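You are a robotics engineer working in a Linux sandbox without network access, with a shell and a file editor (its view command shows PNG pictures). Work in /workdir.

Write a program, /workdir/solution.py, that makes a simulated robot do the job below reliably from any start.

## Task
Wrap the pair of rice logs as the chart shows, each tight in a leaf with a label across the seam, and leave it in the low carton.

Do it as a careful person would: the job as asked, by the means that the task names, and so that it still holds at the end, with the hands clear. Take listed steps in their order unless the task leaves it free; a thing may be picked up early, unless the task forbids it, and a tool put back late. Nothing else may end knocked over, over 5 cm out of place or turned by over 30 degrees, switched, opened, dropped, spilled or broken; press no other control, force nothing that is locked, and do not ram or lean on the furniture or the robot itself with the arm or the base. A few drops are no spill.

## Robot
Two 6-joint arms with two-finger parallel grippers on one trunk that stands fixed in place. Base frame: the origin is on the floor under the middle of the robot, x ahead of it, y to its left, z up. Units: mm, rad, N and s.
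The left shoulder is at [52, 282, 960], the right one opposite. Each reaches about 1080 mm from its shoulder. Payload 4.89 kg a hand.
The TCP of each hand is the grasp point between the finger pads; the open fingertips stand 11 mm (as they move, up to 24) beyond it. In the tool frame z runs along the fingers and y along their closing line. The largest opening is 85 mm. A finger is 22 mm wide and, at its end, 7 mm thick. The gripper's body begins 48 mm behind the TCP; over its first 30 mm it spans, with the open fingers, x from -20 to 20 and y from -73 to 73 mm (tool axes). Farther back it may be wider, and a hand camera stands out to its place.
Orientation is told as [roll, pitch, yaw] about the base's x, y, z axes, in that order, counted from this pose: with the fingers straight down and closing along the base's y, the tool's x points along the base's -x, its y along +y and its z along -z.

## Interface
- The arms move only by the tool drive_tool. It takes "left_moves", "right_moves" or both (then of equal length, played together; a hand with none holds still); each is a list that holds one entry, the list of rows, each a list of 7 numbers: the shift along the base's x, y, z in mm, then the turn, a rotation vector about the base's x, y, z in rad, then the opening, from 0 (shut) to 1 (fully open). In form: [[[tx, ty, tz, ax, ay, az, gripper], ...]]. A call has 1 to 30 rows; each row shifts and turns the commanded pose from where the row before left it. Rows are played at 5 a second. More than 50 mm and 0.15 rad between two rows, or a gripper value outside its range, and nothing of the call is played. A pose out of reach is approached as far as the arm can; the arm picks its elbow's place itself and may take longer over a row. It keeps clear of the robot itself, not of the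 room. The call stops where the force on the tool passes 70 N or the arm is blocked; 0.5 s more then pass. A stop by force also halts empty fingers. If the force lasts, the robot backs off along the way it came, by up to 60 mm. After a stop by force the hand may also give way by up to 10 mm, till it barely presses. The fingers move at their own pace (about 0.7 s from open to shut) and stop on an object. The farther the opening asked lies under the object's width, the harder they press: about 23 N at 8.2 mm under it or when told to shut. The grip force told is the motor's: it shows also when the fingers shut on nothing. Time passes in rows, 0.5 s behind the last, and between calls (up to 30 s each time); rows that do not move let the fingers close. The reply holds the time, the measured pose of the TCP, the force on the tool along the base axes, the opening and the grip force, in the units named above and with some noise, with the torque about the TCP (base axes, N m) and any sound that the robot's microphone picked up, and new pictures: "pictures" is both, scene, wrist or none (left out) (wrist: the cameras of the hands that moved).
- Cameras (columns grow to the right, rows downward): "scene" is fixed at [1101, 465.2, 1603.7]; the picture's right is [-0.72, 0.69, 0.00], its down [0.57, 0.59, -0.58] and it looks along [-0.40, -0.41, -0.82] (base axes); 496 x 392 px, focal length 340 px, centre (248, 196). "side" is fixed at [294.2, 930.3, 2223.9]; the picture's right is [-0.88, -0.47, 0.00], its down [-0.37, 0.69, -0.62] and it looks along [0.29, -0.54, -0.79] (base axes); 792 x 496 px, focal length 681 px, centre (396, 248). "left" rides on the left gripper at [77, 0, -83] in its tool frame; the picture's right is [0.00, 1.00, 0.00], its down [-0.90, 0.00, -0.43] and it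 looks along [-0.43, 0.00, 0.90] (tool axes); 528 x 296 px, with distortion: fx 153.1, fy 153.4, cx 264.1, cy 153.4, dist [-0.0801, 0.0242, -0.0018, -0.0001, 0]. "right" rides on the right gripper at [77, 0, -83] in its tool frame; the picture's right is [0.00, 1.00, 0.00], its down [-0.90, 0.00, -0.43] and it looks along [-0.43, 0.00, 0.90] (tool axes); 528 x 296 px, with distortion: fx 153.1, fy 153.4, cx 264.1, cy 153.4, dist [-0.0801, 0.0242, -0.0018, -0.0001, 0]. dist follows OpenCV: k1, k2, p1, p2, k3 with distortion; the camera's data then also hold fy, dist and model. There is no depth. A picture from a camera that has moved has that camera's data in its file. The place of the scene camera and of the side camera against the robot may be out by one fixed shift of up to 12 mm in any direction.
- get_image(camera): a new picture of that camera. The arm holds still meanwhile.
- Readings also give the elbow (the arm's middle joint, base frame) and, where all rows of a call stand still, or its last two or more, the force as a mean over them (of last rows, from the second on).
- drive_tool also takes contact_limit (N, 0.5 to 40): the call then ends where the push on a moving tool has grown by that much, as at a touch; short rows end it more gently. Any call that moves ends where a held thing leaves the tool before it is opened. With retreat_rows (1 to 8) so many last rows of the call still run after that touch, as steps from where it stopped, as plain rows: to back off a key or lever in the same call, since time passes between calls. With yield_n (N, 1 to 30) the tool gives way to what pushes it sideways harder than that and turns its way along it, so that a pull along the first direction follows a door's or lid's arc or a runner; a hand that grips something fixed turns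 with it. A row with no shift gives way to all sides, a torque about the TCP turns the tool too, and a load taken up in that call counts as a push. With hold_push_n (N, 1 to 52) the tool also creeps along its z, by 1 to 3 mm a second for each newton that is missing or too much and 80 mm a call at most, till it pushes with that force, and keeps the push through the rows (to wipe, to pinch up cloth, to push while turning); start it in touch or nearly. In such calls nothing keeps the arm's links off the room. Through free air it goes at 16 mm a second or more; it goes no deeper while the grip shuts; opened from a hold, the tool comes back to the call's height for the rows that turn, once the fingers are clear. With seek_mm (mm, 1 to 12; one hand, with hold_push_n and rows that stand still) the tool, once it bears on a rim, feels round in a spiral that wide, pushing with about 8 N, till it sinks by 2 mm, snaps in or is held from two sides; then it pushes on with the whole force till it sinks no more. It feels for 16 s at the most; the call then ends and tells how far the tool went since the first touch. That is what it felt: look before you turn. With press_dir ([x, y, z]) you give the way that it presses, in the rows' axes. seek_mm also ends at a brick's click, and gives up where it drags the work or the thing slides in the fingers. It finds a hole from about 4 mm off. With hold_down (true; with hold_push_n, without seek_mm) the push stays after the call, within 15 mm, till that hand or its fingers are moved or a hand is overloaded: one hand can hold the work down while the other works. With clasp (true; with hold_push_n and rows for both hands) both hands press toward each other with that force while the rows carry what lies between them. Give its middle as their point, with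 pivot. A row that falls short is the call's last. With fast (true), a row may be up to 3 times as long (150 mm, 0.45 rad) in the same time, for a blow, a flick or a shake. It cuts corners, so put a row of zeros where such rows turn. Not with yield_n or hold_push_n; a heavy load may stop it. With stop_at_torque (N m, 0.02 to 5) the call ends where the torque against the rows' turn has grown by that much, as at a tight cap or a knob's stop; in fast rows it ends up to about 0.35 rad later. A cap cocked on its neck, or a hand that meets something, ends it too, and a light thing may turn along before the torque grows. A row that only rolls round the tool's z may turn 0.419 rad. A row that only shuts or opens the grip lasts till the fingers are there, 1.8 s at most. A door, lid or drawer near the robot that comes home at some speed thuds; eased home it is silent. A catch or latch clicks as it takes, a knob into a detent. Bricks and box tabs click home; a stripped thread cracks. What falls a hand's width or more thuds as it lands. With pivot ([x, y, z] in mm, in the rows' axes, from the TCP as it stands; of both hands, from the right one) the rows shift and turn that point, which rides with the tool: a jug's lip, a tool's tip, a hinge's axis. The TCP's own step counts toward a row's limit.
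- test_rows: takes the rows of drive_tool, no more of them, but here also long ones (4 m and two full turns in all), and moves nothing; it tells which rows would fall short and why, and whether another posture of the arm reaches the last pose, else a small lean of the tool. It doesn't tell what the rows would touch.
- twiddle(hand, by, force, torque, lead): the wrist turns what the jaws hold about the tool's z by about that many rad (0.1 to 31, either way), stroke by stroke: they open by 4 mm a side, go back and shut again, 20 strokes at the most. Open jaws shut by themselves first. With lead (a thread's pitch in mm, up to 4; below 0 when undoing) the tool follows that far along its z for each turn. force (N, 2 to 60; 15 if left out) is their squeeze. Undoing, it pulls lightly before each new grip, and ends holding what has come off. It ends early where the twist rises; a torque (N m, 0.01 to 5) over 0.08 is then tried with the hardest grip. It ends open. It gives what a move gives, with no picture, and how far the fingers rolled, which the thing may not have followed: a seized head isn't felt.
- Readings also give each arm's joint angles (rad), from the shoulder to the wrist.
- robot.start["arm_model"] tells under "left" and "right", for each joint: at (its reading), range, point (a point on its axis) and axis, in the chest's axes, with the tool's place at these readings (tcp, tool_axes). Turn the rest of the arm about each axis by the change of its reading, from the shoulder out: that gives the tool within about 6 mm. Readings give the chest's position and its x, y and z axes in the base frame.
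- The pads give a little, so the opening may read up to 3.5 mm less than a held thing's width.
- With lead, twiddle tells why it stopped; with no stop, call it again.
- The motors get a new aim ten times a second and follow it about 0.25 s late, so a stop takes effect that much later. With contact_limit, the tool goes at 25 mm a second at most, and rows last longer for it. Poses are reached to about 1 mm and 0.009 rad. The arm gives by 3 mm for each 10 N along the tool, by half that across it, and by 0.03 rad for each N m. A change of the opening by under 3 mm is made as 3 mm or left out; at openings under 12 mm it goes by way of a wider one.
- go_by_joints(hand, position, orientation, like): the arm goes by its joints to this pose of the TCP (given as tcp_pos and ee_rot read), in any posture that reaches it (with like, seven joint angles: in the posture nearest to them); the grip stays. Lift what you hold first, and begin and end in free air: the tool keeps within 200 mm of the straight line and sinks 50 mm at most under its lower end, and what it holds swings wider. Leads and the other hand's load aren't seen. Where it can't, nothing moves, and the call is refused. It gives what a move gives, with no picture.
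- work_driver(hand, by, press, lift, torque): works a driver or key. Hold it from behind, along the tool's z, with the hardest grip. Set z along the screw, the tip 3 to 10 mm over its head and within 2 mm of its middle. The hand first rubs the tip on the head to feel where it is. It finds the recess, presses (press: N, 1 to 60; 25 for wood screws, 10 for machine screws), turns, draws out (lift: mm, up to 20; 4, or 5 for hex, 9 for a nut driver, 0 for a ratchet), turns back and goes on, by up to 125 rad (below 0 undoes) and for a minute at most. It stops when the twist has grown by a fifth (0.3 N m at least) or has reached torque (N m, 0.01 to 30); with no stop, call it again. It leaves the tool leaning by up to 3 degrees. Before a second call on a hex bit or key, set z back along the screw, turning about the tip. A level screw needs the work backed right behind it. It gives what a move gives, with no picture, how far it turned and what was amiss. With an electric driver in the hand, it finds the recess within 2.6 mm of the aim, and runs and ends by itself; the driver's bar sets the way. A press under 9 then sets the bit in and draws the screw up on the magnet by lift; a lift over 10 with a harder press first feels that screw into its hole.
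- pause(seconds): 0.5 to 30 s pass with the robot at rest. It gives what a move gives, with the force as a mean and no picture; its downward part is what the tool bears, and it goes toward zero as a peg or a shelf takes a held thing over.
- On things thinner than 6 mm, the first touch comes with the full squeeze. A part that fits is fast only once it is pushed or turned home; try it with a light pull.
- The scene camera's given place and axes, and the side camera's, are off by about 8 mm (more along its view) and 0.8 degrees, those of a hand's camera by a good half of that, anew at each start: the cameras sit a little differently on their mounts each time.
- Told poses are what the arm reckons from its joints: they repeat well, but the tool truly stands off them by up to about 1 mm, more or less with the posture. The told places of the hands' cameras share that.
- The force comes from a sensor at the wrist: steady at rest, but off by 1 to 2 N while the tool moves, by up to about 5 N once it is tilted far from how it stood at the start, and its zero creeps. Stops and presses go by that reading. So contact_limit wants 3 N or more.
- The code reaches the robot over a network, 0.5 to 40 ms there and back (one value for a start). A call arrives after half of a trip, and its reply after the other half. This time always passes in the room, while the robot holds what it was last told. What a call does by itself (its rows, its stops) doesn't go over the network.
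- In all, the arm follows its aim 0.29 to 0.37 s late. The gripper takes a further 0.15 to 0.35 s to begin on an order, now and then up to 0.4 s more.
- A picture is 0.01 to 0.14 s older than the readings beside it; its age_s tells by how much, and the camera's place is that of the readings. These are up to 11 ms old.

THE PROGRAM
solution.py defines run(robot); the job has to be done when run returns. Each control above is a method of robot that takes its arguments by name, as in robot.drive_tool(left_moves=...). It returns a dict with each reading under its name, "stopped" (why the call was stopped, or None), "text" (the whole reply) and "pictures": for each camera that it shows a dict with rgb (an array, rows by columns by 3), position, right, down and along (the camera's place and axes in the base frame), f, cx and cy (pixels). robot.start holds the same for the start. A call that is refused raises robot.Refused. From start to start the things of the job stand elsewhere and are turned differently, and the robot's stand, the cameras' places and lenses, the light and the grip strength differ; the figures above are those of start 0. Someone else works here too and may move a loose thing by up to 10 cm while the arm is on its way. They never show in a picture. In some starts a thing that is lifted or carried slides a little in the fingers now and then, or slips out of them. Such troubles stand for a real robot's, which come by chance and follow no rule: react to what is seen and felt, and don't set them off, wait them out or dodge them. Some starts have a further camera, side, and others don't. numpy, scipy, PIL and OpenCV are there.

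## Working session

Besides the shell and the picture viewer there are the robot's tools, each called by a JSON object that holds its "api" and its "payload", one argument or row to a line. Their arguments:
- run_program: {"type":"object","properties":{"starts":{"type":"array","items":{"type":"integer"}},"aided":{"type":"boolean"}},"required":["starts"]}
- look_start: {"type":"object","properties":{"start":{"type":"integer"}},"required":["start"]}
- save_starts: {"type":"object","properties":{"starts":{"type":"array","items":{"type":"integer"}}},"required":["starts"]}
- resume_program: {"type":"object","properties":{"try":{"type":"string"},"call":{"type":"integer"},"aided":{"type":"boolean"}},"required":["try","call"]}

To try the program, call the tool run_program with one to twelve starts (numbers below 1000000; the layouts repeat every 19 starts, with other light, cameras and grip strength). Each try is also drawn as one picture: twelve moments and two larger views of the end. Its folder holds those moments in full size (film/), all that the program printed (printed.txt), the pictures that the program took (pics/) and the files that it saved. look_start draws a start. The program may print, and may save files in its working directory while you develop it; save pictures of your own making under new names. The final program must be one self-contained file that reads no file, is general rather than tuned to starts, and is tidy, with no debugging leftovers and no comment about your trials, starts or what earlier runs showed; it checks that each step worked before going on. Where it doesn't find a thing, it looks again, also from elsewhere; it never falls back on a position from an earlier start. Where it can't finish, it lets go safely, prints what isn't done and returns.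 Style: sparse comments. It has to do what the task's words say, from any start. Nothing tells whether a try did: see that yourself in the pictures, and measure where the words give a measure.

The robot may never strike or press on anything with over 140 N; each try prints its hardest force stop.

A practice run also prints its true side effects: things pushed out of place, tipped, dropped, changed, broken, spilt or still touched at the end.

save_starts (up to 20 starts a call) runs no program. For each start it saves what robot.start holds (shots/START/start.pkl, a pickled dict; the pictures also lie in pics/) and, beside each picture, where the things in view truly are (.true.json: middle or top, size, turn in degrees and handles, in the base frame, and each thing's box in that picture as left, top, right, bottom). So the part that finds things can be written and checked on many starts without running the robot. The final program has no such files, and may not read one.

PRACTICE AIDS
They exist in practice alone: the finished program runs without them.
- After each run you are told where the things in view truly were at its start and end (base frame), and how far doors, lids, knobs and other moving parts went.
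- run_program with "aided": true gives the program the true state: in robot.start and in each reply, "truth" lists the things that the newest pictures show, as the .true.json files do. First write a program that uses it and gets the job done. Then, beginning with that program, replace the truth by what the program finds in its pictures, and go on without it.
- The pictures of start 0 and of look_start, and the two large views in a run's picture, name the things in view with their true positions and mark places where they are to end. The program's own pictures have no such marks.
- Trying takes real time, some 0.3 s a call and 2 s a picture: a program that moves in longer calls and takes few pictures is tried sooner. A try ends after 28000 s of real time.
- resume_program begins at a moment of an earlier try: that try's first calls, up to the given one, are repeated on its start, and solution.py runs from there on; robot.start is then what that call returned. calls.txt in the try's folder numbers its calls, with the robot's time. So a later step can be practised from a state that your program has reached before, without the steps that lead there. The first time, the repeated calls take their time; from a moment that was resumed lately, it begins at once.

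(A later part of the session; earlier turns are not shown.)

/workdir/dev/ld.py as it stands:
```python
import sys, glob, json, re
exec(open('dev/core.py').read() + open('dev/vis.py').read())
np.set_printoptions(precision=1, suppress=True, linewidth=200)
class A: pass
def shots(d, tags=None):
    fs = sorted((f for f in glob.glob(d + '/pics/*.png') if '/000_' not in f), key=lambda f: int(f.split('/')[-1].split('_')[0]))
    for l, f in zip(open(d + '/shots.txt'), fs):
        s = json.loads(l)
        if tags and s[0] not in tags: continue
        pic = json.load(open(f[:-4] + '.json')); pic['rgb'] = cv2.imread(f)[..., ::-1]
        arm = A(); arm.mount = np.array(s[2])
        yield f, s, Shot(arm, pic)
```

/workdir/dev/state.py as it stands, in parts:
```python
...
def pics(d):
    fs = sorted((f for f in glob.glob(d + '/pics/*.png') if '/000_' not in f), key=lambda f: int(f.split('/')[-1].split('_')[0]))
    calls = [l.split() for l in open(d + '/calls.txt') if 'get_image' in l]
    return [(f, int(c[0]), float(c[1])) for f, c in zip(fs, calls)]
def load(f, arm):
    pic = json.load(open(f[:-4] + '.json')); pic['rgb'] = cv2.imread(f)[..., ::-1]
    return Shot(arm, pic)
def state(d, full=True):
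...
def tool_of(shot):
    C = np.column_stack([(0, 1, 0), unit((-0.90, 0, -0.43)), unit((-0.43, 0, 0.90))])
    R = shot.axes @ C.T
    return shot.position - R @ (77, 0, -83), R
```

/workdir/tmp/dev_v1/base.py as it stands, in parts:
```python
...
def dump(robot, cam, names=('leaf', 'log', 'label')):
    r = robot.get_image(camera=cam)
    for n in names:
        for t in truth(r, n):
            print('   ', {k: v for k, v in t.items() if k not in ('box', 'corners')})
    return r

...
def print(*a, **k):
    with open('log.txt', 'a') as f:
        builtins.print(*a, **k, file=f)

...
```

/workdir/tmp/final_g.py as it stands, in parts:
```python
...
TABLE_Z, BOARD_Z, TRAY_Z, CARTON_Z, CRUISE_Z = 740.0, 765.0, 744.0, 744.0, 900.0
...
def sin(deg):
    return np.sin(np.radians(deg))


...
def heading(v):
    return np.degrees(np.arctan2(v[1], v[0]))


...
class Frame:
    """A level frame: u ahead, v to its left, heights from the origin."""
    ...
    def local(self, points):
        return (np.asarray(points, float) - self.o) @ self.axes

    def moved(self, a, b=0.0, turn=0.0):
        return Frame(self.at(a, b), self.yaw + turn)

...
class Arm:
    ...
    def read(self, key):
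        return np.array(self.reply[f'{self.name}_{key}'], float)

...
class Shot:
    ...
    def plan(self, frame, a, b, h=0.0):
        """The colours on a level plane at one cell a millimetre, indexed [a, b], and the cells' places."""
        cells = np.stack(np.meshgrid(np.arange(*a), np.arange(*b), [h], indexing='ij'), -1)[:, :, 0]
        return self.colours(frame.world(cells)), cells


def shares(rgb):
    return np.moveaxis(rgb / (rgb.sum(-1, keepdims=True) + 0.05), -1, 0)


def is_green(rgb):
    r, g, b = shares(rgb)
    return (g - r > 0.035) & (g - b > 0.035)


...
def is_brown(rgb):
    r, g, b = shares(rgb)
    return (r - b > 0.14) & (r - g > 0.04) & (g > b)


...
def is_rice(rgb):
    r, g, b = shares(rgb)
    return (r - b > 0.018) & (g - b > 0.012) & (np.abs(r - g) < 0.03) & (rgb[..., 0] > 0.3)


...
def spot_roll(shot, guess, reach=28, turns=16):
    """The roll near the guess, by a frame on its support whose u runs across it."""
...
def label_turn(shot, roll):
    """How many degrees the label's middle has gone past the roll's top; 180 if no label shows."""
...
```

View /workdir/tmp/m.png

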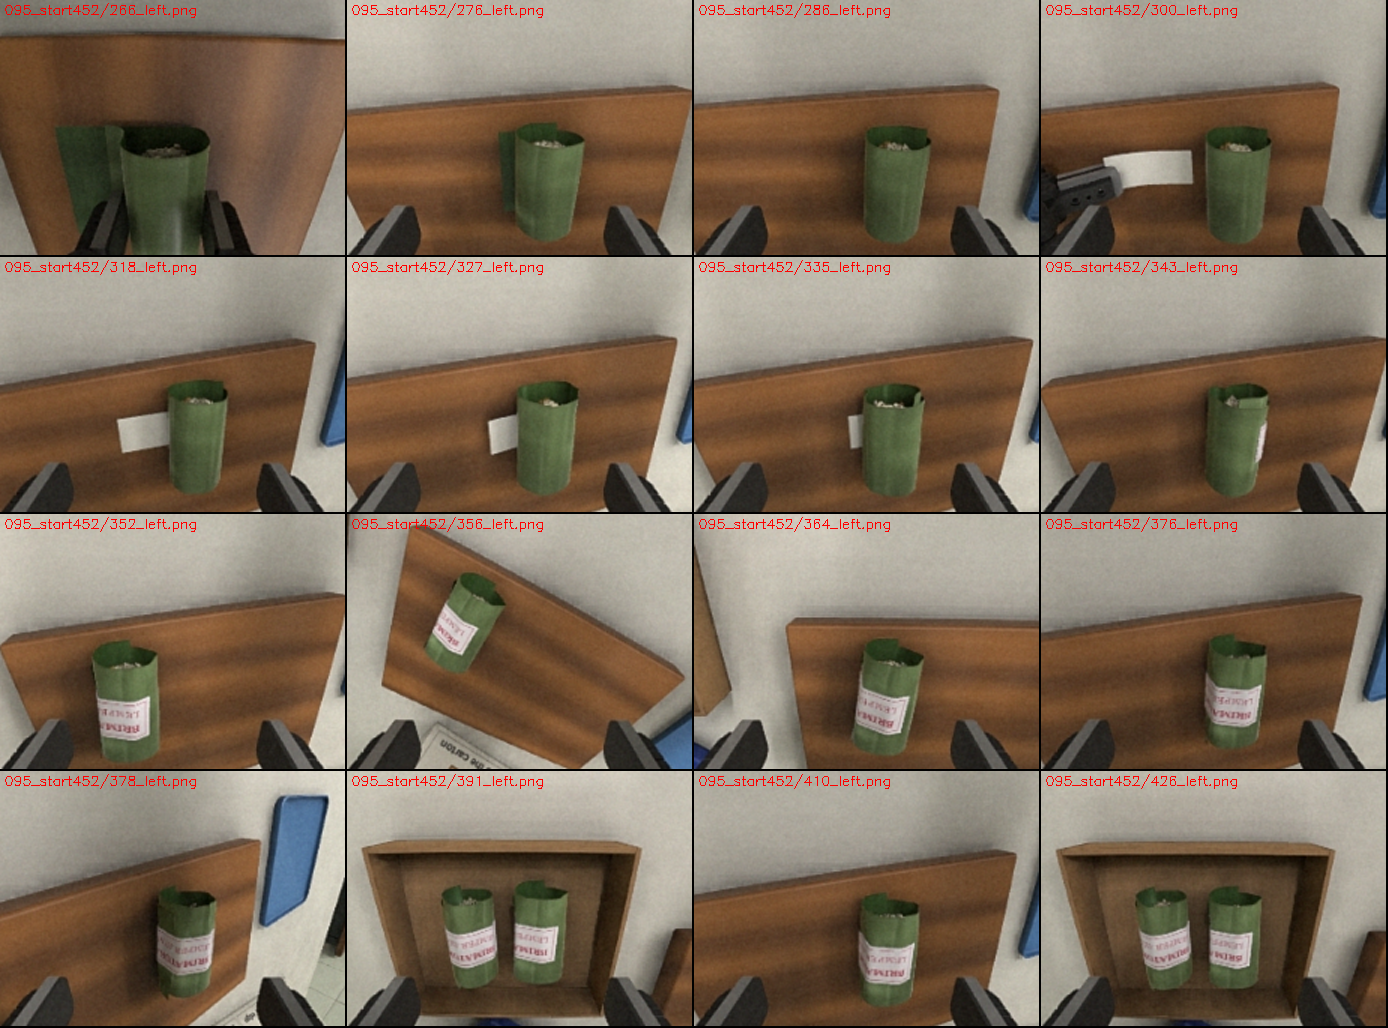

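View /workdir/tmp/m2.png

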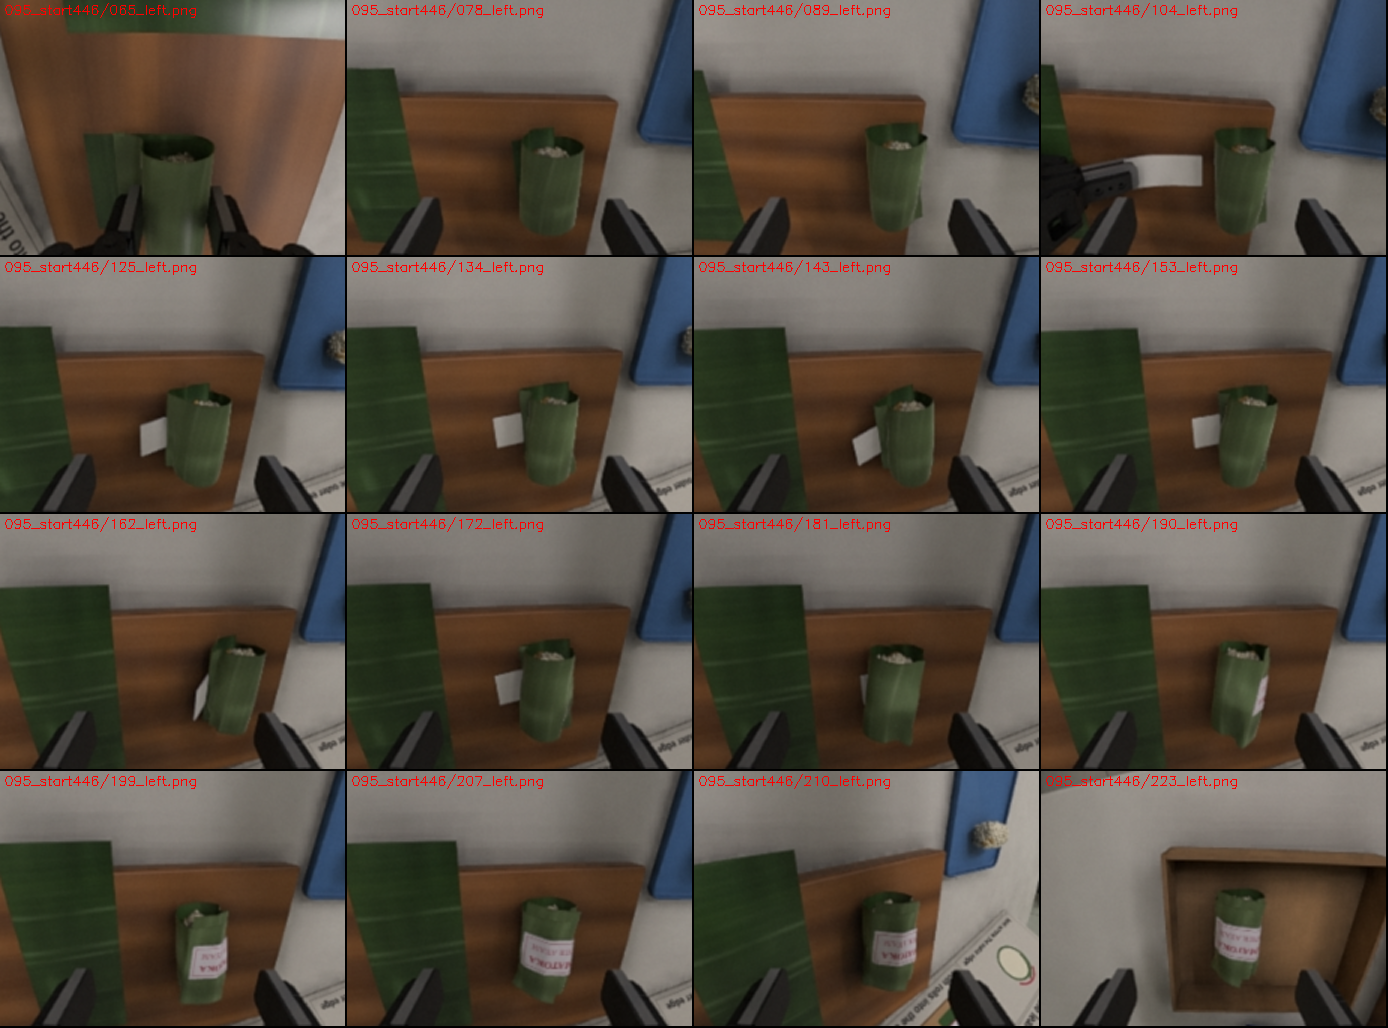

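```bash
cd /workdir && for r in 090 091 092 093 094; do echo "== $r"; sed -n '/^def run/,$p' runs/${r}_start425/solution.py | tail -n +9 | cut -c1-200; cut -c1-170 runs/${r}_start425/printed.txt | grep -v '^$' | head -24; done; cat dev/dev.py; cat tmp/turns.py
```

```text
== 090
    job = DevJob(robot); left, right = job.left, job.right
    left.mount, right.mount = np.array([6.0715127399963675, 0.723789588139876, -2.191917284309612, -0.18768702654067135, -0.001718598724253605, -0.08238123158876742]), np.array([-0.23347615158880797, 
    job.board = Frame([825.3173765561891, 129.08827791926848, 765.0], -7.378420768312356)
    job.carton = Frame([763.2154932381368, -216.8294611413793, 740.0], 76.98800988624684)
    job.holder = Frame([898.0105282288962, -230.31830281785162, 740.0], 48.29419653397823)
    job.labels = [27.0, -27.0]
    for arm in (left, right):
        if arm.holding: arm.opening = 33.3
    job.labels = [-27.0]
    job.lane = job.choose_lane(left)[0]
    print(job.lane.o, job.lane.yaw)
    job.labelled = True
    turn0 = job.turn
    n = [0]
    def turn(a, b, t):
        turn0(a, b, t); job.note('hung', left, job.lane)
        n[0] += 1
        if n[0] == 5: raise KeyError
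    job.turn = turn
    try: roll = job.wind(job.lane.moved(-6))
    except KeyError: pass
== 091
    job = DevJob(robot); left, right = job.left, job.right
    left.mount, right.mount = np.array([6.0715127399963675, 0.723789588139876, -2.191917284309612, -0.18768702654067135, -0.001718598724253605, -0.08238123158876742]), np.array([-0.23347615158880797, 
    job.board = Frame([825.3173765561891, 129.08827791926848, 765.0], -7.378420768312356)
    job.carton = Frame([763.2154932381368, -216.8294611413793, 740.0], 76.98800988624684)
    job.holder = Frame([898.0105282288962, -230.31830281785162, 740.0], 48.29419653397823)
    job.labels = [27.0, -27.0]
    for arm in (left, right):
        if arm.holding: arm.opening = 33.3
    job.labels = [-27.0]
    job.lane = job.choose_lane(left)[0]
    job.labelled = True
    turn0 = job.turn
    def turn(a, b, t):
        turn0(a, b, t); job.note('hung', left, job.lane)
    job.turn = turn
    roll = job.lane.moved(-6)
    for aside in (28.5, -28.5, -28.5, 28.5):
        roll, shot = job.see_roll(roll, 16)
        print('spare', left.spare(roll_pose(roll.moved(0, -aside), 0, 0, -26), roll_pose(roll.moved(15, -aside), 0, 0, 19)))
        goal = job.lane.moved(min(END_X, job.lane.local(roll.o)[0] + FLAT))
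        roll = job.stroke(roll, goal, aside=aside)
    job.see_roll(roll, 16)
== 092
    job = DevJob(robot); left, right = job.left, job.right
    left.mount, right.mount = np.array([6.0715127399963675, 0.723789588139876, -2.191917284309612, -0.18768702654067135, -0.001718598724253605, -0.08238123158876742]), np.array([-0.23347615158880797, 
    job.board = Frame([825.3173765561891, 129.08827791926848, 765.0], -7.378420768312356)
    job.carton = Frame([763.2154932381368, -216.8294611413793, 740.0], 76.98800988624684)
    job.holder = Frame([898.0105282288962, -230.31830281785162, 740.0], 48.29419653397823)
    job.labels = [27.0, -27.0]
    for arm in (left, right):
        if arm.holding: arm.opening = 33.3
    job.labels = [-27.0]
    job.lane = job.choose_lane(left)[0]
    job.labelled = True
    roll = job.lane.moved(-6)
    for more in (0, 26, 0, 0):
        roll, shot = job.see_roll(roll, 16)
        goal = job.lane.moved(min(END_X, job.lane.local(roll.o)[0] + FLAT))
        job.take(roll.moved(0, -28.5), -26)
        job.turn(roll.moved(0, -28.5), goal.moved(0, -28.5), STROKE)
        if more:
            left.path([roll_pose(goal.moved(FLAT * t / 45, -28.5), 0, max(0, t - 8) / 4, 19 + t, GRIP_DEPTH) for t in np.linspace(0, more, 5)[1:]])
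        job.note('hung', left, job.lane)
        job.release(left)
        roll = goal
    job.see_roll(roll, 16)
== 093
    job = DevJob(robot); left, right = job.left, job.right
    left.mount, right.mount = np.array([6.0715127399963675, 0.723789588139876, -2.191917284309612, -0.18768702654067135, -0.001718598724253605, -0.08238123158876742]), np.array([-0.23347615158880797, 
    job.board = Frame([825.3173765561891, 129.08827791926848, 765.0], -7.378420768312356)
    job.carton = Frame([763.2154932381368, -216.8294611413793, 740.0], 76.98800988624684)
    job.holder = Frame([898.0105282288962, -230.31830281785162, 740.0], 48.29419653397823)
    job.labels = [27.0, -27.0]
    for arm in (left, right):
        if arm.holding: arm.opening = 33.3
    job.labels = [-27.0]
    job.lane = job.choose_lane(left)[0]
    job.labelled = True
    rel = job.release
    def release(arm):
        job.note('hung', left, job.lane); rel(arm)
    job.release = release
    roll = job.lane.moved(-6)
    for aside, press in ((28.5, 0), (28.5, 1), (28.5, 1), (28.5, 0)):
        roll, shot = job.see_roll(roll, 16)
        goal = job.lane.moved(min(END_X, job.lane.local(roll.o)[0] + FLAT))
        roll = job.stroke(roll, goal, (-26, 19 + 5 * press), aside=aside, press=press)
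    job.see_roll(roll, 16)
== 094
    job = DevJob(robot); left, right = job.left, job.right
    left.mount, right.mount = np.array([6.0715127399963675, 0.723789588139876, -2.191917284309612, -0.18768702654067135, -0.001718598724253605, -0.08238123158876742]), np.array([-0.23347615158880797, 
    job.board = Frame([825.3173765561891, 129.08827791926848, 765.0], -7.378420768312356)
    job.carton = Frame([763.2154932381368, -216.8294611413793, 740.0], 76.98800988624684)
    job.holder = Frame([898.0105282288962, -230.31830281785162, 740.0], 48.29419653397823)
    job.labels = [27.0, -27.0]
    for arm in (left, right):
        if arm.holding: arm.opening = 33.3
    job.labels = [-27.0]
    job.lane = job.choose_lane(left)[0]
    job.labelled = True
    rel = job.release
    def release(arm):
        job.note('hung', left, job.lane); rel(arm)
    job.release = release
    roll = job.lane.moved(-6)
    for aside, press in ((28.5, 0), (-28.5, 1), (-28.5, 1), (28.5, 0)):
        roll, shot = job.see_roll(roll, 16)
        goal = job.lane.moved(min(END_X, job.lane.local(roll.o)[0] + FLAT))
        roll = job.stroke(roll, goal, (-26, 19 + 5 * press), aside=aside, press=press)
    job.see_roll(roll, 16)

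import json
np.set_printoptions(precision=1, suppress=True, linewidth=200)
_path = Arm.path
def traced(self, way, *a, **k):
    import inspect
    stop = None
    try:
        _path(self, way, *a, **k)
    except Stopped as e:
        stop = str(e); raise
    finally:
        p, R = self.measured()
        with open('trace.txt', 'a') as f:
            f.write(json.dumps([self.name, [s.function for s in inspect.stack()[1:4]], self.reply['t'], way[-1][0].round(1).tolist(), (p - way[-1][0]).round(1).tolist(),
                                Rot.from_matrix(R @ way[-1][1].T).as_rotvec(degrees=True).round(1).tolist(), self.read('ft_force').tolist(), self.width, float(self.read('gripper_force')), stop]) + '\n')
Arm.path = traced
class DevJob(Job):
    last = {}
    def look(self, arm, tag=''):
        self.last = r = self.robot.get_image(camera=arm.name)
        with open('shots.txt', 'a') as f:
            f.write(json.dumps([tag, arm.name, arm.mount.tolist(), [t for t in r.get('truth', []) if 'centre' in t], getattr(self, 'lane', None) and [*self.lane.o, self.lane.yaw],
                                arm.reply['t'], list(map(float, r['pictures'][arm.name]['position'])), self.state()]) + '\n')
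        return Shot(arm, r['pictures'][arm.name])
    def state(self):
        def lit(v):
            if isinstance(v, Frame): return 'Frame(%s, %r)' % (v.o.tolist(), float(v.yaw))
            if isinstance(v, dict): return '{%s}' % ', '.join('%r: %s' % (k, lit(x)) for k, x in v.items())
            if isinstance(v, list): return '[%s]' % ', '.join(map(lit, v))
            return repr(v.item() if hasattr(v, 'item') else v)
        return lit({k: v for k, v in vars(self).items() if k not in ('robot', 'left', 'right', 'last')})
    def note(self, tag, arm=None, g=None):
        s = tag
        if tag == 'roll':
            roll, shot, g = arm, g, self.lane
            s += ' %s yaw %.1f tail %d turn %d fit %.2f %.2f' % (g.local(roll.o)[:2], roll.yaw - g.yaw, tail_of(shot, roll), label_turn(shot, roll), *spot_roll.fit)
        elif tag == 'laid':
            label, g = arm, self.lane
            s += ' %s fit %.2f %.2f' % (label and (g.local(label.o)[:2], round(label.yaw - g.yaw, 1)), *spot_label.fit)
        elif arm:
            s += ' t%.0f Fz%.0f w%.1f g%.0f' % (arm.reply['t'], arm.read('ft_force')[2], arm.width, arm.read('gripper_force'))
        if g is None or 'truth' not in self.robot.start:
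            return print(s)
        if tag in ('fold', 'drawn', 'landed', 'hung', 'trouble'):
            self.look(arm or self.left, 'dbg')
        r = self.last
        f = lambda c, d: '(%.0f/%.0f h%.0f b%.0f)' % (g.local(c)[0], g.local(d)[0], (g.local(c)[2] + g.local(d)[2]) / 2, (g.local(c)[1] + g.local(d)[1]) / 2)
        many = tag.startswith('packed')
        near = lambda name: [t for t in sorted(truth(r, name), key=lambda t: np.linalg.norm(np.array(t['centre']) - g.at(10)))[:1 + many] if np.linalg.norm(np.array(t['centre']) - g.o) < 150]
        s += ' |'
        for t in near('leaf'):
            c = t['own_corners']
            s += ' in' + f(c[1], c[2]) + ' out' + f(c[0], c[3]) + ' top %.0f' % (t['top_z'] - g.o[2])
        for t in near('log'):
            s += ' log(%.0f %.0f h%.0f)' % tuple(g.local(t['centre'])) + ' box %.0f' % (t['foot_top_z'][1] - t['foot_top_z'][0])
        for t in near('sticky label'):
            c = t['own_corners']
            s += ' label' + f(c[0], c[1]) + f(c[2], c[3])
        print(s)

def run(robot):
    try:
        DevJob(robot).run()
    except Exception:
        import traceback
        print(traceback.format_exc()[-700:])
exec(open('dev/state.py').read())
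for n in sys.argv[2:]:
    d = f'runs/{sys.argv[1]}_start{n}'
    arms, st = state(d, False); s = ''
    for f, c, t in pics(d):
        shot = load(f, arms['left' if 'left' in f else 'right']); p, R = tool_of(shot)
        tilt = np.degrees(np.arcsin(R[2, 1]))
        if abs(abs(tilt) - 16) < 2 and p[2] > 835:
            z, a, tag = BOARD_Z, -20 - 45 * sin(16), 'w'
        elif abs(p[2] - 851.7) < 2 and p[1] < 0:
            z, a, tag = CARTON_Z, -20, 'C'
        else: continue
        guess = Frame((*p[:2], z), heading(-R[:, 1])).moved(a - (20 * sin(16) if tag == 'w' else 0), 15)
        roll = spot_roll(shot, guess)
        s += ' %s%s' % (tag, roll and int(label_turn(shot, roll)))
    print(n, s)
```

```bash
cd /workdir && cat > tmp/winds.py <<'E'
exec(open('dev/state.py').read())
for r in sys.argv[1:]:
  for d in sorted(glob.glob(f'runs/{r}_start*')):
    out=[];n=0
    for f,c,t in pics(d):
        pic=json.load(open(f[:-4]+'.json')); sh=A(); sh.position=np.array(pic['position']); sh.axes=np.column_stack([pic[k] for k in ('right','down','along')])
        p,R=tool_of(sh); tilt=np.degrees(np.arcsin(R[2,1]))
        if 'left' in f and 15<tilt<17 and p[2]<850: n+=1
        elif 'left' in f and tilt>30: pass
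        elif n: out.append(n); n=0
    print(d[5:],out, end=' | ')
  print()
E
python3 tmp/winds.py 049 055 086 089 095
```

```text
049_start344 [6, 6] | 049_start346 [6, 6] | 049_start347 [6, 6] | 049_start349 [] | 049_start350 [6, 6] | 049_start351 [4, 3, 6] | 049_start353 [5, 6] | 049_start355 [6, 6] | 049_start358 [6, 7] | 049_start359 [6, 6] | 049_start360 [6, 6] | 
055_start361 [7, 5] | 055_start362 [6, 6] | 055_start363 [4, 3, 6] | 055_start364 [10] | 055_start367 [6, 6] | 055_start368 [6, 6] | 055_start371 [5, 6] | 055_start373 [7, 6] | 055_start375 [7, 6] | 055_start376 [7, 6] | 055_start378 [4] | 055_start379 [6, 6] | 
086_start407 [7, 6] | 086_start408 [6, 7] | 086_start409 [6, 7] | 086_start410 [7, 4, 2] | 086_start411 [6, 6] | 086_start412 [8, 6] | 086_start413 [5, 6] | 086_start414 [12, 2, 6] | 086_start415 [6, 6] | 086_start416 [9] | 086_start417 [6, 5] | 086_start418 [7, 8] | 
089_start420 [7, 8] | 089_start421 [6, 6] | 089_start422 [8, 7] | 089_start424 [6, 6] | 089_start425 [6, 12, 12, 12, 12] | 089_start426 [6, 6] | 089_start429 [6, 7] | 089_start431 [6, 7] | 089_start433 [6, 6] | 089_start435 [6, 6] | 089_start438 [6, 6] | 089_start442 [6, 6] | 
095_start443 [7, 6] | 095_start444 [6, 7] | 095_start445 [8, 6] | 095_start446 [10, 6] | 095_start447 [7, 6] | 095_start448 [7, 7, 2, 1, 1, 1, 1, 1, 1, 1] | 095_start449 [6, 6] | 095_start450 [6, 6] | 095_start451 [6, 6] | 095_start452 [7, 5, 1, 1, 1, 1, 1, 1, 1] | 095_start453 [8, 6] | 095_start454 [7, 6] | 
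```

```bash
cd /workdir && cat > tmp/depth.py <<'E'
exec(open('dev/state.py').read())
import pickle
def rice_end(shot, roll):
    rgb = shot.plan(roll, (-7, 8), (-62, -25), 35)[0]
    r, g, b = shares(rgb)
    rice = (np.abs(r - g) < 0.05) & (r > g - 0.01) & (r - b < 0.2) | is_rice(rgb)
    rice &= ~is_brown(rgb) & ~is_green(rgb)
    return rice.mean(0).sum()
out = {}
for r in sys.argv[1:]:
  for d in sorted(glob.glob(f'runs/{r}_start*')):
    arms, st = state(d, False); s = ''; last = None; L = []
    for f, c, t in pics(d):
        if 'left' not in f: continue
        pic=json.load(open(f[:-4]+'.json')); sh=A(); sh.position=np.array(pic['position']); sh.axes=np.column_stack([pic[k] for k in ('right','down','along')])
        p,R=tool_of(sh); tilt=np.degrees(np.arcsin(R[2,1]))
        if not (15 < tilt < 17 and p[2] < 850):
            if tilt < 30 and last: s += '\n      '; last = None; L.append(None)
            continue
        shot = load(f, arms['left'])
        guess = Frame((*p[:2], BOARD_Z), heading(-R[:, 1])).moved(-20 - 65 * sin(16), 15)
        roll = spot_roll(shot, guess)
        last = 1
        if not roll: s += ' None'; continue
        L.append((f, roll.o, roll.yaw, arms['left'].mount, guess.local(roll.o)))
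        s += ' [%+.0f %+.0f e%.0f t%d]' % (*guess.local(roll.o)[:2], rice_end(shot, roll), label_turn(shot, roll))
    out[d] = L
    print(d[5:], s.rstrip(), flush=True)
pickle.dump(out, open('tmp/wind_%s.pkl' % sys.argv[1], 'wb'))
E
(python3 tmp/depth.py 089 > tmp/d1.txt 2>&1 & python3 tmp/depth.py 095 > tmp/d2.txt 2>&1; wait; python3 tmp/depth.py 086 > tmp/d3.txt 2>&1); cat tmp/d3.txt tmp/d1.txt tmp/d2.txt | cut -c1-260
```

```text
086_start407  [-1 +0 e4 t180] [-3 +3 e3 t180] [+1 +3 e3 t180] [-4 +3 e1 t180] [-2 +3 e1 t-59] [-1 +1 e2 t-14] [+2 +0 e3 t0]
       [-2 +0 e3 t180] [-2 +1 e3 t180] [+1 +2 e1 t180] [+2 +2 e3 t-81] [-4 +1 e2 t-42] [-3 +1 e3 t0]
086_start408  [-1 +0 e4 t180] [+0 +1 e5 t180] [-1 +2 e2 t180] [+0 +1 e1 t-109] [+3 +3 e2 t-45] [+4 -0 e3 t0]
       [-2 +0 e4 t180] [-1 +4 e3 t180] [-1 +1 e2 t180] [+1 +3 e4 t180] [-14 +4 e2 t180] [+16 +3 e3 t-34] [+2 +0 e3 t0]
086_start409  [-1 -0 e4 t180] [+1 +3 e3 t180] [-1 +2 e2 t180] [+6 +3 e1 t-99] [+2 +3 e1 t-43] [+4 +1 e1 t0]
       [-0 +1 e3 t180] [-10 -2 e0 t180] [+0 +3 e1 t180] [+1 +3 e0 t180] [-1 +3 e0 t-101] [+6 +0 e0 t-38] [+3 -1 e1 t0]
086_start410  [-1 -0 e7 t180] [-3 +1 e5 t180] [-12 +0 e4 t180] [+1 +5 e4 t180] [+3 -1 e2 t-106] [+0 +1 e2 t-50] [+0 -1 e3 t0]
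       [-3 -0 e5 t180] [-1 +1 e4 t180] [-2 +3 e4 t180] None
       [+6 +1 e5 t-51] [+3 -0 e6 t0]
086_start411  [-0 +1 e5 t180] [-3 +3 e3 t180] [+0 +2 e3 t180] [+1 +2 e1 t-117] [+6 +2 e2 t-39] [+1 +0 e3 t0]
       [+1 +2 e6 t180] [-4 +1 e4 t180] [+2 +5 e3 t180] [-1 -0 e1 t-116] [+4 +1 e3 t-49] [+6 +0 e2 t0]
086_start412  [-1 +2 e4 t180] [-13 +1 e3 t165] [-5 +3 e2 t180] [+1 +5 e1 t180] [-2 +1 e0 t180] [-5 +2 e1 t-102] [+4 +1 e1 t-41] [+5 -0 e1 t0]
       [-0 +0 e5 t180] [+2 +1 e5 t180] [-1 +2 e4 t180] [+1 +0 e1 t-108] [+2 +1 e2 t-54] [+3 -2 e4 t0]
086_start413  [-1 -1 e5 t180] [+2 +2 e5 t180] [-1 +0 e3 t180] [+1 -1 e1 t-110] [+17 -1 e3 t0]
       [-1 -1 e4 t180] [-0 +2 e5 t180] [+4 +0 e4 t180] [+3 +1 e4 t-90] [+5 -1 e5 t-29] [-0 -1 e5 t0]
086_start414  [+0 +0 e2 t180] [-1 -2 e2 t180] [-7 +4 e4 t180] [-5 +3 e6 t180] [-6 +9 e6 t180] [-3 +5 e4 t180] [-11 +0 e3 t180] [-11 +6 e0 t180] [-12 +4 e0 t180] [-2 +4 e0 t180] [+2 -1 e0 t180] [+11 -2 e1 t-33]
       [+2 -1 e1 t-20] [+1 -3 e0 t0]
       [-2 -1 e3 t180] [+1 +2 e2 t180] [+2 -1 e2 t180] [-0 +3 e2 t-111] [+12 -2 e3 t-16] [+4 -2 e4 t0]
086_start415  [+1 -1 e5 t180] [-3 +3 e5 t180] [+3 +3 e5 t180] [+6 +4 e1 t-96] [+0 +1 e1 t-42] [+2 -1 e3 t0]
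       [-2 -0 e4 t180] [+3 +2 e4 t180] [-1 +4 e3 t180] [-1 +2 e1 t-104] [-0 +6 e3 t-39] [-1 -1 e1 t0]
086_start416  [-3 +1 e4 t180] [-12 +3 e4 t180] [+3 +5 e4 t180] [-3 -0 e3 t180] [-5 +2 e0 t180] [-1 +4 e1 t-57] [+14 -1 e2 t-44] [-7 +1 e2 t-24] [-0 -3 e3 t0]
086_start417  [-1 +1 e4 t180] [-1 +1 e2 t180] [+1 +1 e2 t180] [+4 +3 e1 t-105] [-1 +2 e1 t-53] [+4 -2 e1 t0]
       [-1 +0 e3 t180] [-0 +1 e2 t180] [+3 +3 e3 t180] [+1 +2 e1 t-113] [+16 +1 e1 t0]
086_start418  [-1 -1 e4 t180] [-6 +1 e3 t180] [+3 +1 e4 t180] [-3 +0 e1 t180] [-6 +1 e0 t-102] [+5 +1 e3 t-37] [-3 +1 e4 t0]
       [-2 -1 e2 t180] [-12 +1 e1 t180] [-13 +2 e2 t180] [+1 +2 e1 t180] [+1 -0 e0 t180] [+0 +0 e1 t-89] [+0 -1 e1 t-41] [-0 -1 e0 t0]
089_start420  [-1 -2 e4 t180] [+0 +1 e4 t180] [-0 -0 e5 t180] [-1 +3 e0 t-107] [-1 -1 e1 t-63] [-9 -3 e1 t-51] [+3 -2 e7 t0]
       [-3 -2 e4 t180] [-16 -0 e2 t180] [-2 +1 e2 t180] [+0 +1 e2 t180] [-1 -1 e1 t180] [-2 +1 e1 t-93] [+8 -2 e1 t-20] [+1 -2 e1 t0]
089_start421  [-1 +0 e2 t180] [-2 +3 e2 t180] [-2 +3 e2 t180] [-1 +2 e0 t180] [+12 +0 e1 t-48] [+4 +1 e0 t0]
       [+1 +1 e3 t180] [-0 +1 e1 t180] [+4 +3 e1 t180] [+0 -1 e0 t-103] [+2 +3 e1 t-50] [+1 +1 e1 t0]
089_start422  [-1 -1 e7 t180] [-13 -3 e5 t180] [-13 +2 e4 t180] [+5 +3 e5 t180] [-4 +0 e3 t180] [+1 +1 e1 t-94] [+1 -1 e2 t-46] [+4 -2 e4 t0]
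       [-1 -2 e1 t180] [-1 -1 e1 t180] [-3 +4 e1 t180] [-5 -0 e0 t180] [+4 -1 e1 t180] [-2 +1 e1 t-34] [+0 -1 e1 t0]
089_start424  [+1 -1 e4 t180] [-2 +1 e3 t180] [+1 +4 e2 t180] [+2 +1 e1 t-105] [+5 +0 e1 t-40] [+3 -1 e1 t0]
       [-3 -2 e4 t180] [+1 +2 e2 t180] [+2 +1 e2 t180] [+1 +3 e1 t-114] [+4 +4 e2 t-46] [-0 -2 e1 t0]
089_start425  [-0 -0 e5 t180] [-1 +2 e4 t180] [+2 -0 e3 t180] [+1 +0 e1 t-102] [+0 +1 e3 t-47] [+4 -2 e5 t0]
       [-1 -0 e5 t180] [-13 -0 e4 t180] [-13 -0 e4 t180] [-15 +1 e4 t180] [-14 +1 e4 t180] [-14 +0 e4 t180] [-15 +1 e4 t180] [-15 +0 e4 t180] [-15 +0 e4 t180] [-14 -1 e4 t180] [-15 +1 e4 t180] [-14 +0 e4 t180]
       [+1 -2 e4 t180] [-15 -0 e4 t180] [-16 +1 e4 t162] [-12 -2 e3 t180] [-15 +1 e4 t180] [-15 +1 e3 t167] [-16 -1 e4 t180] [-15 -0 e3 t180] [-16 +2 e4 t144] [-13 -0 e4 t145] [-14 +0 e3 t149] [-12 -1 e2 t180]
       [-1 -1 e2 t180] [-16 +1 e3 t144] [-13 -0 e3 t145] [-15 -1 e3 t142] [-12 -1 e2 t180] [-16 +2 e2 t145] [-13 +1 e1 t143] [-14 +2 e1 t146] [-11 +0 e0 t180] [-14 +1 e0 t163] [-16 +1 e1 t147] [-12 +0 e0 t180]
       [-0 -0 e0 t154] [-11 -1 e0 t180] [-16 +1 e0 t145] [-11 -1 e0 t139] [-16 +1 e0 t126] [+11 -2 e0 t133] [-3 +0 e0 t180] [-3 +3 e0 t180] [+4 -1 e1 t180] [-13 -1 e0 t180] [+1 -0 e0 t-62] [-1 -1 e1 t0]
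089_start426  [-0 -3 e5 t180] [-2 +2 e5 t180] [-1 -0 e4 t180] [+3 -1 e0 t-116] [+2 +1 e2 t-58] [+2 -3 e2 t0]
       [-1 -1 e4 t180] [-1 +1 e3 t180] [-3 +1 e2 t180] [+2 -1 e0 t-110] [+1 -0 e2 t-39] [+1 -3 e4 t0]
089_start429  [+0 -1 e3 t180] [-2 +0 e2 t180] [+3 +2 e2 t180] [+0 -1 e0 t-111] [+3 -0 e1 t-44] [-1 -1 e1 t0]
       [-2 -1 e5 t180] [-6 +1 e4 t180] [-0 +1 e3 t180] [-3 -1 e0 t180] [-1 +1 e1 t-86] [+0 -1 e3 t-37] [-2 -1 e3 t0]
089_start431  [-3 -1 e7 t180] [+1 +2 e8 t180] [+1 -0 e7 t180] [+1 +3 e2 t-112] [+2 +0 e6 t-56] [+4 -2 e8 t0]
       [-0 -2 e5 t180] [-12 -1 e4 t180] [+1 +2 e3 t180] [-1 +0 e3 t180] [+0 +1 e1 t-101] [+2 +0 e3 t-39] [+2 -2 e6 t0]
089_start433  [-1 +0 e5 t180] [-4 +4 e3 t180] [+8 +1 e3 t180] [+7 -0 e1 t180] [-4 +3 e3 t-39] [+1 -0 e1 t0]
       [-4 -1 e3 t180] [+1 +2 e2 t180] [-3 +1 e3 t180] [-0 -0 e1 t-108] [+1 +1 e2 t-56] [+1 -0 e2 t0]
089_start435  [+1 +1 e7 t180] [+2 +3 e6 t180] [+0 +1 e5 t180] [+2 -0 e1 t-109] [+3 +1 e4 t-52] [+5 -1 e6 t0]
       [+1 -0 e4 t180] [+1 +4 e4 t180] [+0 +1 e3 t180] [+3 +2 e1 t-112] [+3 +1 e1 t-55] [+1 -1 e1 t0]
089_start438  [-3 -1 e5 t180] [+1 +4 e4 t180] [-1 -1 e4 t180] [+1 +3 e1 t180] [-0 +3 e1 t-62] [+3 -1 e3 t0]
       [-0 -0 e2 t180] [-1 +3 e3 t180] [+3 +1 e3 t180] [+1 +1 e1 t-99] [-0 +2 e1 t-54] [+6 -2 e1 t0]
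089_start442  [-1 -2 e6 t180] [+1 +3 e6 t180] [-2 -1 e5 t180] [-1 +2 e1 t-105] [+0 +1 e2 t-58] [+4 -0 e4 t0]
       [-1 -0 e6 t180] [+0 +1 e3 t180] [-1 -1 e2 t180] [+1 -3 e0 t-117] [+4 +1 e5 t-53] [+1 -0 e5 t0]
095_start443  [+0 -1 e5 t180] [-12 +1 e3 t180] [+1 +1 e4 t180] [+2 +2 e4 t180] [+1 -0 e1 t-104] [+2 -1 e3 t-50] [+1 -1 e5 t0]
       [-2 -1 e3 t180] [-1 +1 e3 t180] [+0 +0 e3 t180] [+1 +0 e1 t-104] [+1 +2 e2 t-44] [+2 +0 e2 t0]
095_start444  [+2 +0 e3 t180] [+0 +0 e2 t180] [+1 +0 e3 t180] [+1 +1 e0 t-103] [+4 +1 e1 t-41] [+1 -1 e1 t0]
       [+1 +0 e8 t180] [-12 +0 e4 t180] [+0 +1 e5 t180] [+1 -1 e4 t180] [-0 -2 e1 t-111] [+1 -0 e5 t-53] [+1 -1 e5 t0]
095_start445  [-2 -3 e6 t180] [-14 +2 e6 t180] [-1 -1 e9 t180] [-3 +1 e6 t180] [+8 -1 e7 t180] [+0 -1 e3 t180] [+2 +2 e6 t-59] [-2 -1 e9 t0]
       [-3 -1 e5 t180] [+3 -1 e4 t180] [+1 +0 e1 t180] [+3 +1 e3 t-99] [+0 -1 e1 t-49] [+2 -4 e4 t0]
095_start446  [-2 +1 e3 t180] [-3 +0 e5 t180] [-11 +7 e8 t180] [-4 +2 e6 t180] [-30 -1 e4 t180] [-1 -1 e6 t-119] [+1 +2 e4 t180] [+3 -4 e4 t180] [-1 +4 e1 t-35] [+1 -0 e1 t0]
       [-2 -0 e2 t180] [-0 +1 e1 t180] [+1 +0 e1 t180] [+1 -0 e0 t-113] [+6 +1 e1 t-47] [-1 -2 e0 t0]
095_start447  [+2 +1 e3 t180] [-8 +2 e6 t180] [-5 +4 e2 t180] [-1 +2 e2 t180] [-1 -2 e4 t180] [+13 +4 e4 t-30] [+5 -1 e4 t0]
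       [+1 +3 e4 t180] [-4 +1 e3 t180] [+3 +2 e4 t180] [+0 +1 e0 t-86] [-0 -0 e2 t-40] [+1 -0 e3 t0]
095_start448  [-2 -1 e5 t180] [-8 +2 e4 t180] [+7 +1 e3 t180] [+0 +1 e1 t-97] [+6 -2 e2 t-101] [+1 +0 e3 t-45] [+2 +0 e5 t0]
       [-3 -0 e10 t180] [-12 +2 e9 t180] [+1 +1 e9 t180] [+10 +1 e9 t180] [+1 -0 e7 t180] [+1 +5 e7 t-103] [+6 -1 e4 t-98]
       [+3 -0 e9 t-42] None
       None
       None
       None
       None
       None
       None
       None
095_start449  [-1 -1 e5 t180] [+1 +3 e6 t180] [-0 +0 e4 t180] [+1 +1 e1 t-99] [+3 +2 e3 t-45] [+4 -2 e4 t0]
       [-0 -1 e6 t180] [-0 +1 e6 t180] [+1 +2 e5 t180] [+1 +0 e3 t-104] [+2 +2 e6 t-49] [+1 +0 e7 t0]
095_start450  [-1 +0 e4 t180] [-2 +2 e3 t180] [+3 +2 e3 t180] [+5 +3 e1 t-109] [+5 +3 e1 t-49] [+1 -2 e1 t0]
       [-2 -1 e4 t180] [+0 +1 e3 t180] [-1 +2 e3 t180] [-2 -0 e1 t-107] [+1 +2 e2 t-53] [+4 -1 e5 t0]
095_start451  [-1 +0 e4 t180] [+1 -0 e4 t180] [-1 +3 e4 t180] [+1 +3 e1 t-111] [+0 +1 e1 t-50] [+1 -1 e0 t0]
       [-2 -0 e4 t180] [-0 -1 e4 t180] [-1 +3 e4 t180] [+5 -1 e1 t180] [+3 +2 e2 t-44] [+5 -2 e1 t0]
095_start452  [+0 -1 e4 t180] [-12 +0 e1 t180] [+0 +1 e3 t180] [-1 +2 e1 t180] [-0 +1 e0 t-106] [+2 +1 e2 t-52] [+3 -1 e4 t0]
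       [-0 -1 e3 t180] [-2 +1 e2 t180] [-2 +3 e3 t180] [+1 +2 e1 t180] None
       [-0 +2 e1 t0]
       [+0 +0 e1 t0]
       [+1 +1 e2 t0]
       [+1 +1 e2 t0]
       [+2 -1 e1 t0]
       [+2 +1 e2 t0]
       [-1 +2 e1 t0]
095_start453  [-0 -2 e8 t180] [-1 +2 e4 t180] [+3 -1 e4 t180] [+2 -1 e0 t180] [-14 +1 e1 t180] [+10 -3 e1 t180] [+0 +1 e3 t-72] [+4 -2 e6 t0]
       [+3 -0 e6 t180] [+2 +2 e4 t180] [+1 +2 e4 t180] [+2 +2 e1 t-105] [+2 -1 e3 t-56] [+4 -0 e5 t0]
095_start454  [-0 -2 e6 t180] [-12 +2 e5 t180] [+1 +1 e5 t180] [-0 -0 e3 t180] [+1 -0 e1 t-101] [+4 +2 e6 t-32] [-2 +1 e6 t0]
       [-1 -1 e3 t180] [+2 +1 e2 t180] [+0 +2 e1 t180] [+1 +1 e0 t-109] [+2 +1 e3 t-51] [-1 -1 e3 t0]
```

```bash
cd /workdir && for r in 090 091 092 093 094; do echo "== $r"; ls runs/${r}_start425 runs/${r}_start425/pics | tr '\n' ' ' | sed 's/[0-9_a-z]*.json//g'; echo; cat runs/${r}_start425/printed.txt | cut -c1-200; head -2 runs/${r}_start425/calls.txt; done
```

```text
== 090
runs/090_start425: calls.txt film film.png log.txt pics printed.txt shots.txt solution.py trace.txt  runs/090_start425/pics:  281_left.png  286_left.png  290_left.png  296_left.png  300_left.png  305_left.png  309_left.png  315_left.png  319_left.png  324_left.png 
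1 1.9 s drive_tool
2 4.8 s drive_tool
== 091
runs/091_start425: calls.txt film film.png log.txt pics printed.txt shots.txt solution.py trace.txt  runs/091_start425/pics:  282_left.png  287_left.png  291_left.png  297_left.png  301_left.png  306_left.png  310_left.png  315_left.png  320_left.png 
1 1.9 s drive_tool
2 4.8 s drive_tool
== 092
runs/092_start425: calls.txt film film.png log.txt pics printed.txt shots.txt solution.py trace.txt  runs/092_start425/pics:  282_left.png  287_left.png  291_left.png  298_left.png  302_left.png  307_left.png  311_left.png  317_left.png  321_left.png 
1 1.9 s drive_tool
2 4.8 s drive_tool
== 093
runs/093_start425: calls.txt film film.png log.txt pics printed.txt shots.txt solution.py trace.txt  runs/093_start425/pics:  282_left.png  287_left.png  291_left.png  298_left.png  302_left.png  308_left.png  312_left.png  318_left.png  322_left.png 
1 1.9 s drive_tool
2 4.8 s drive_tool
== 094
runs/094_start425: calls.txt film film.png log.txt pics printed.txt shots.txt solution.py trace.txt  runs/094_start425/pics:  282_left.png  287_left.png  291_left.png  298_left.png  302_left.png  308_left.png  312_left.png  318_left.png  322_left.png 
1 1.9 s drive_tool
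2 4.8 s drive_tool
```

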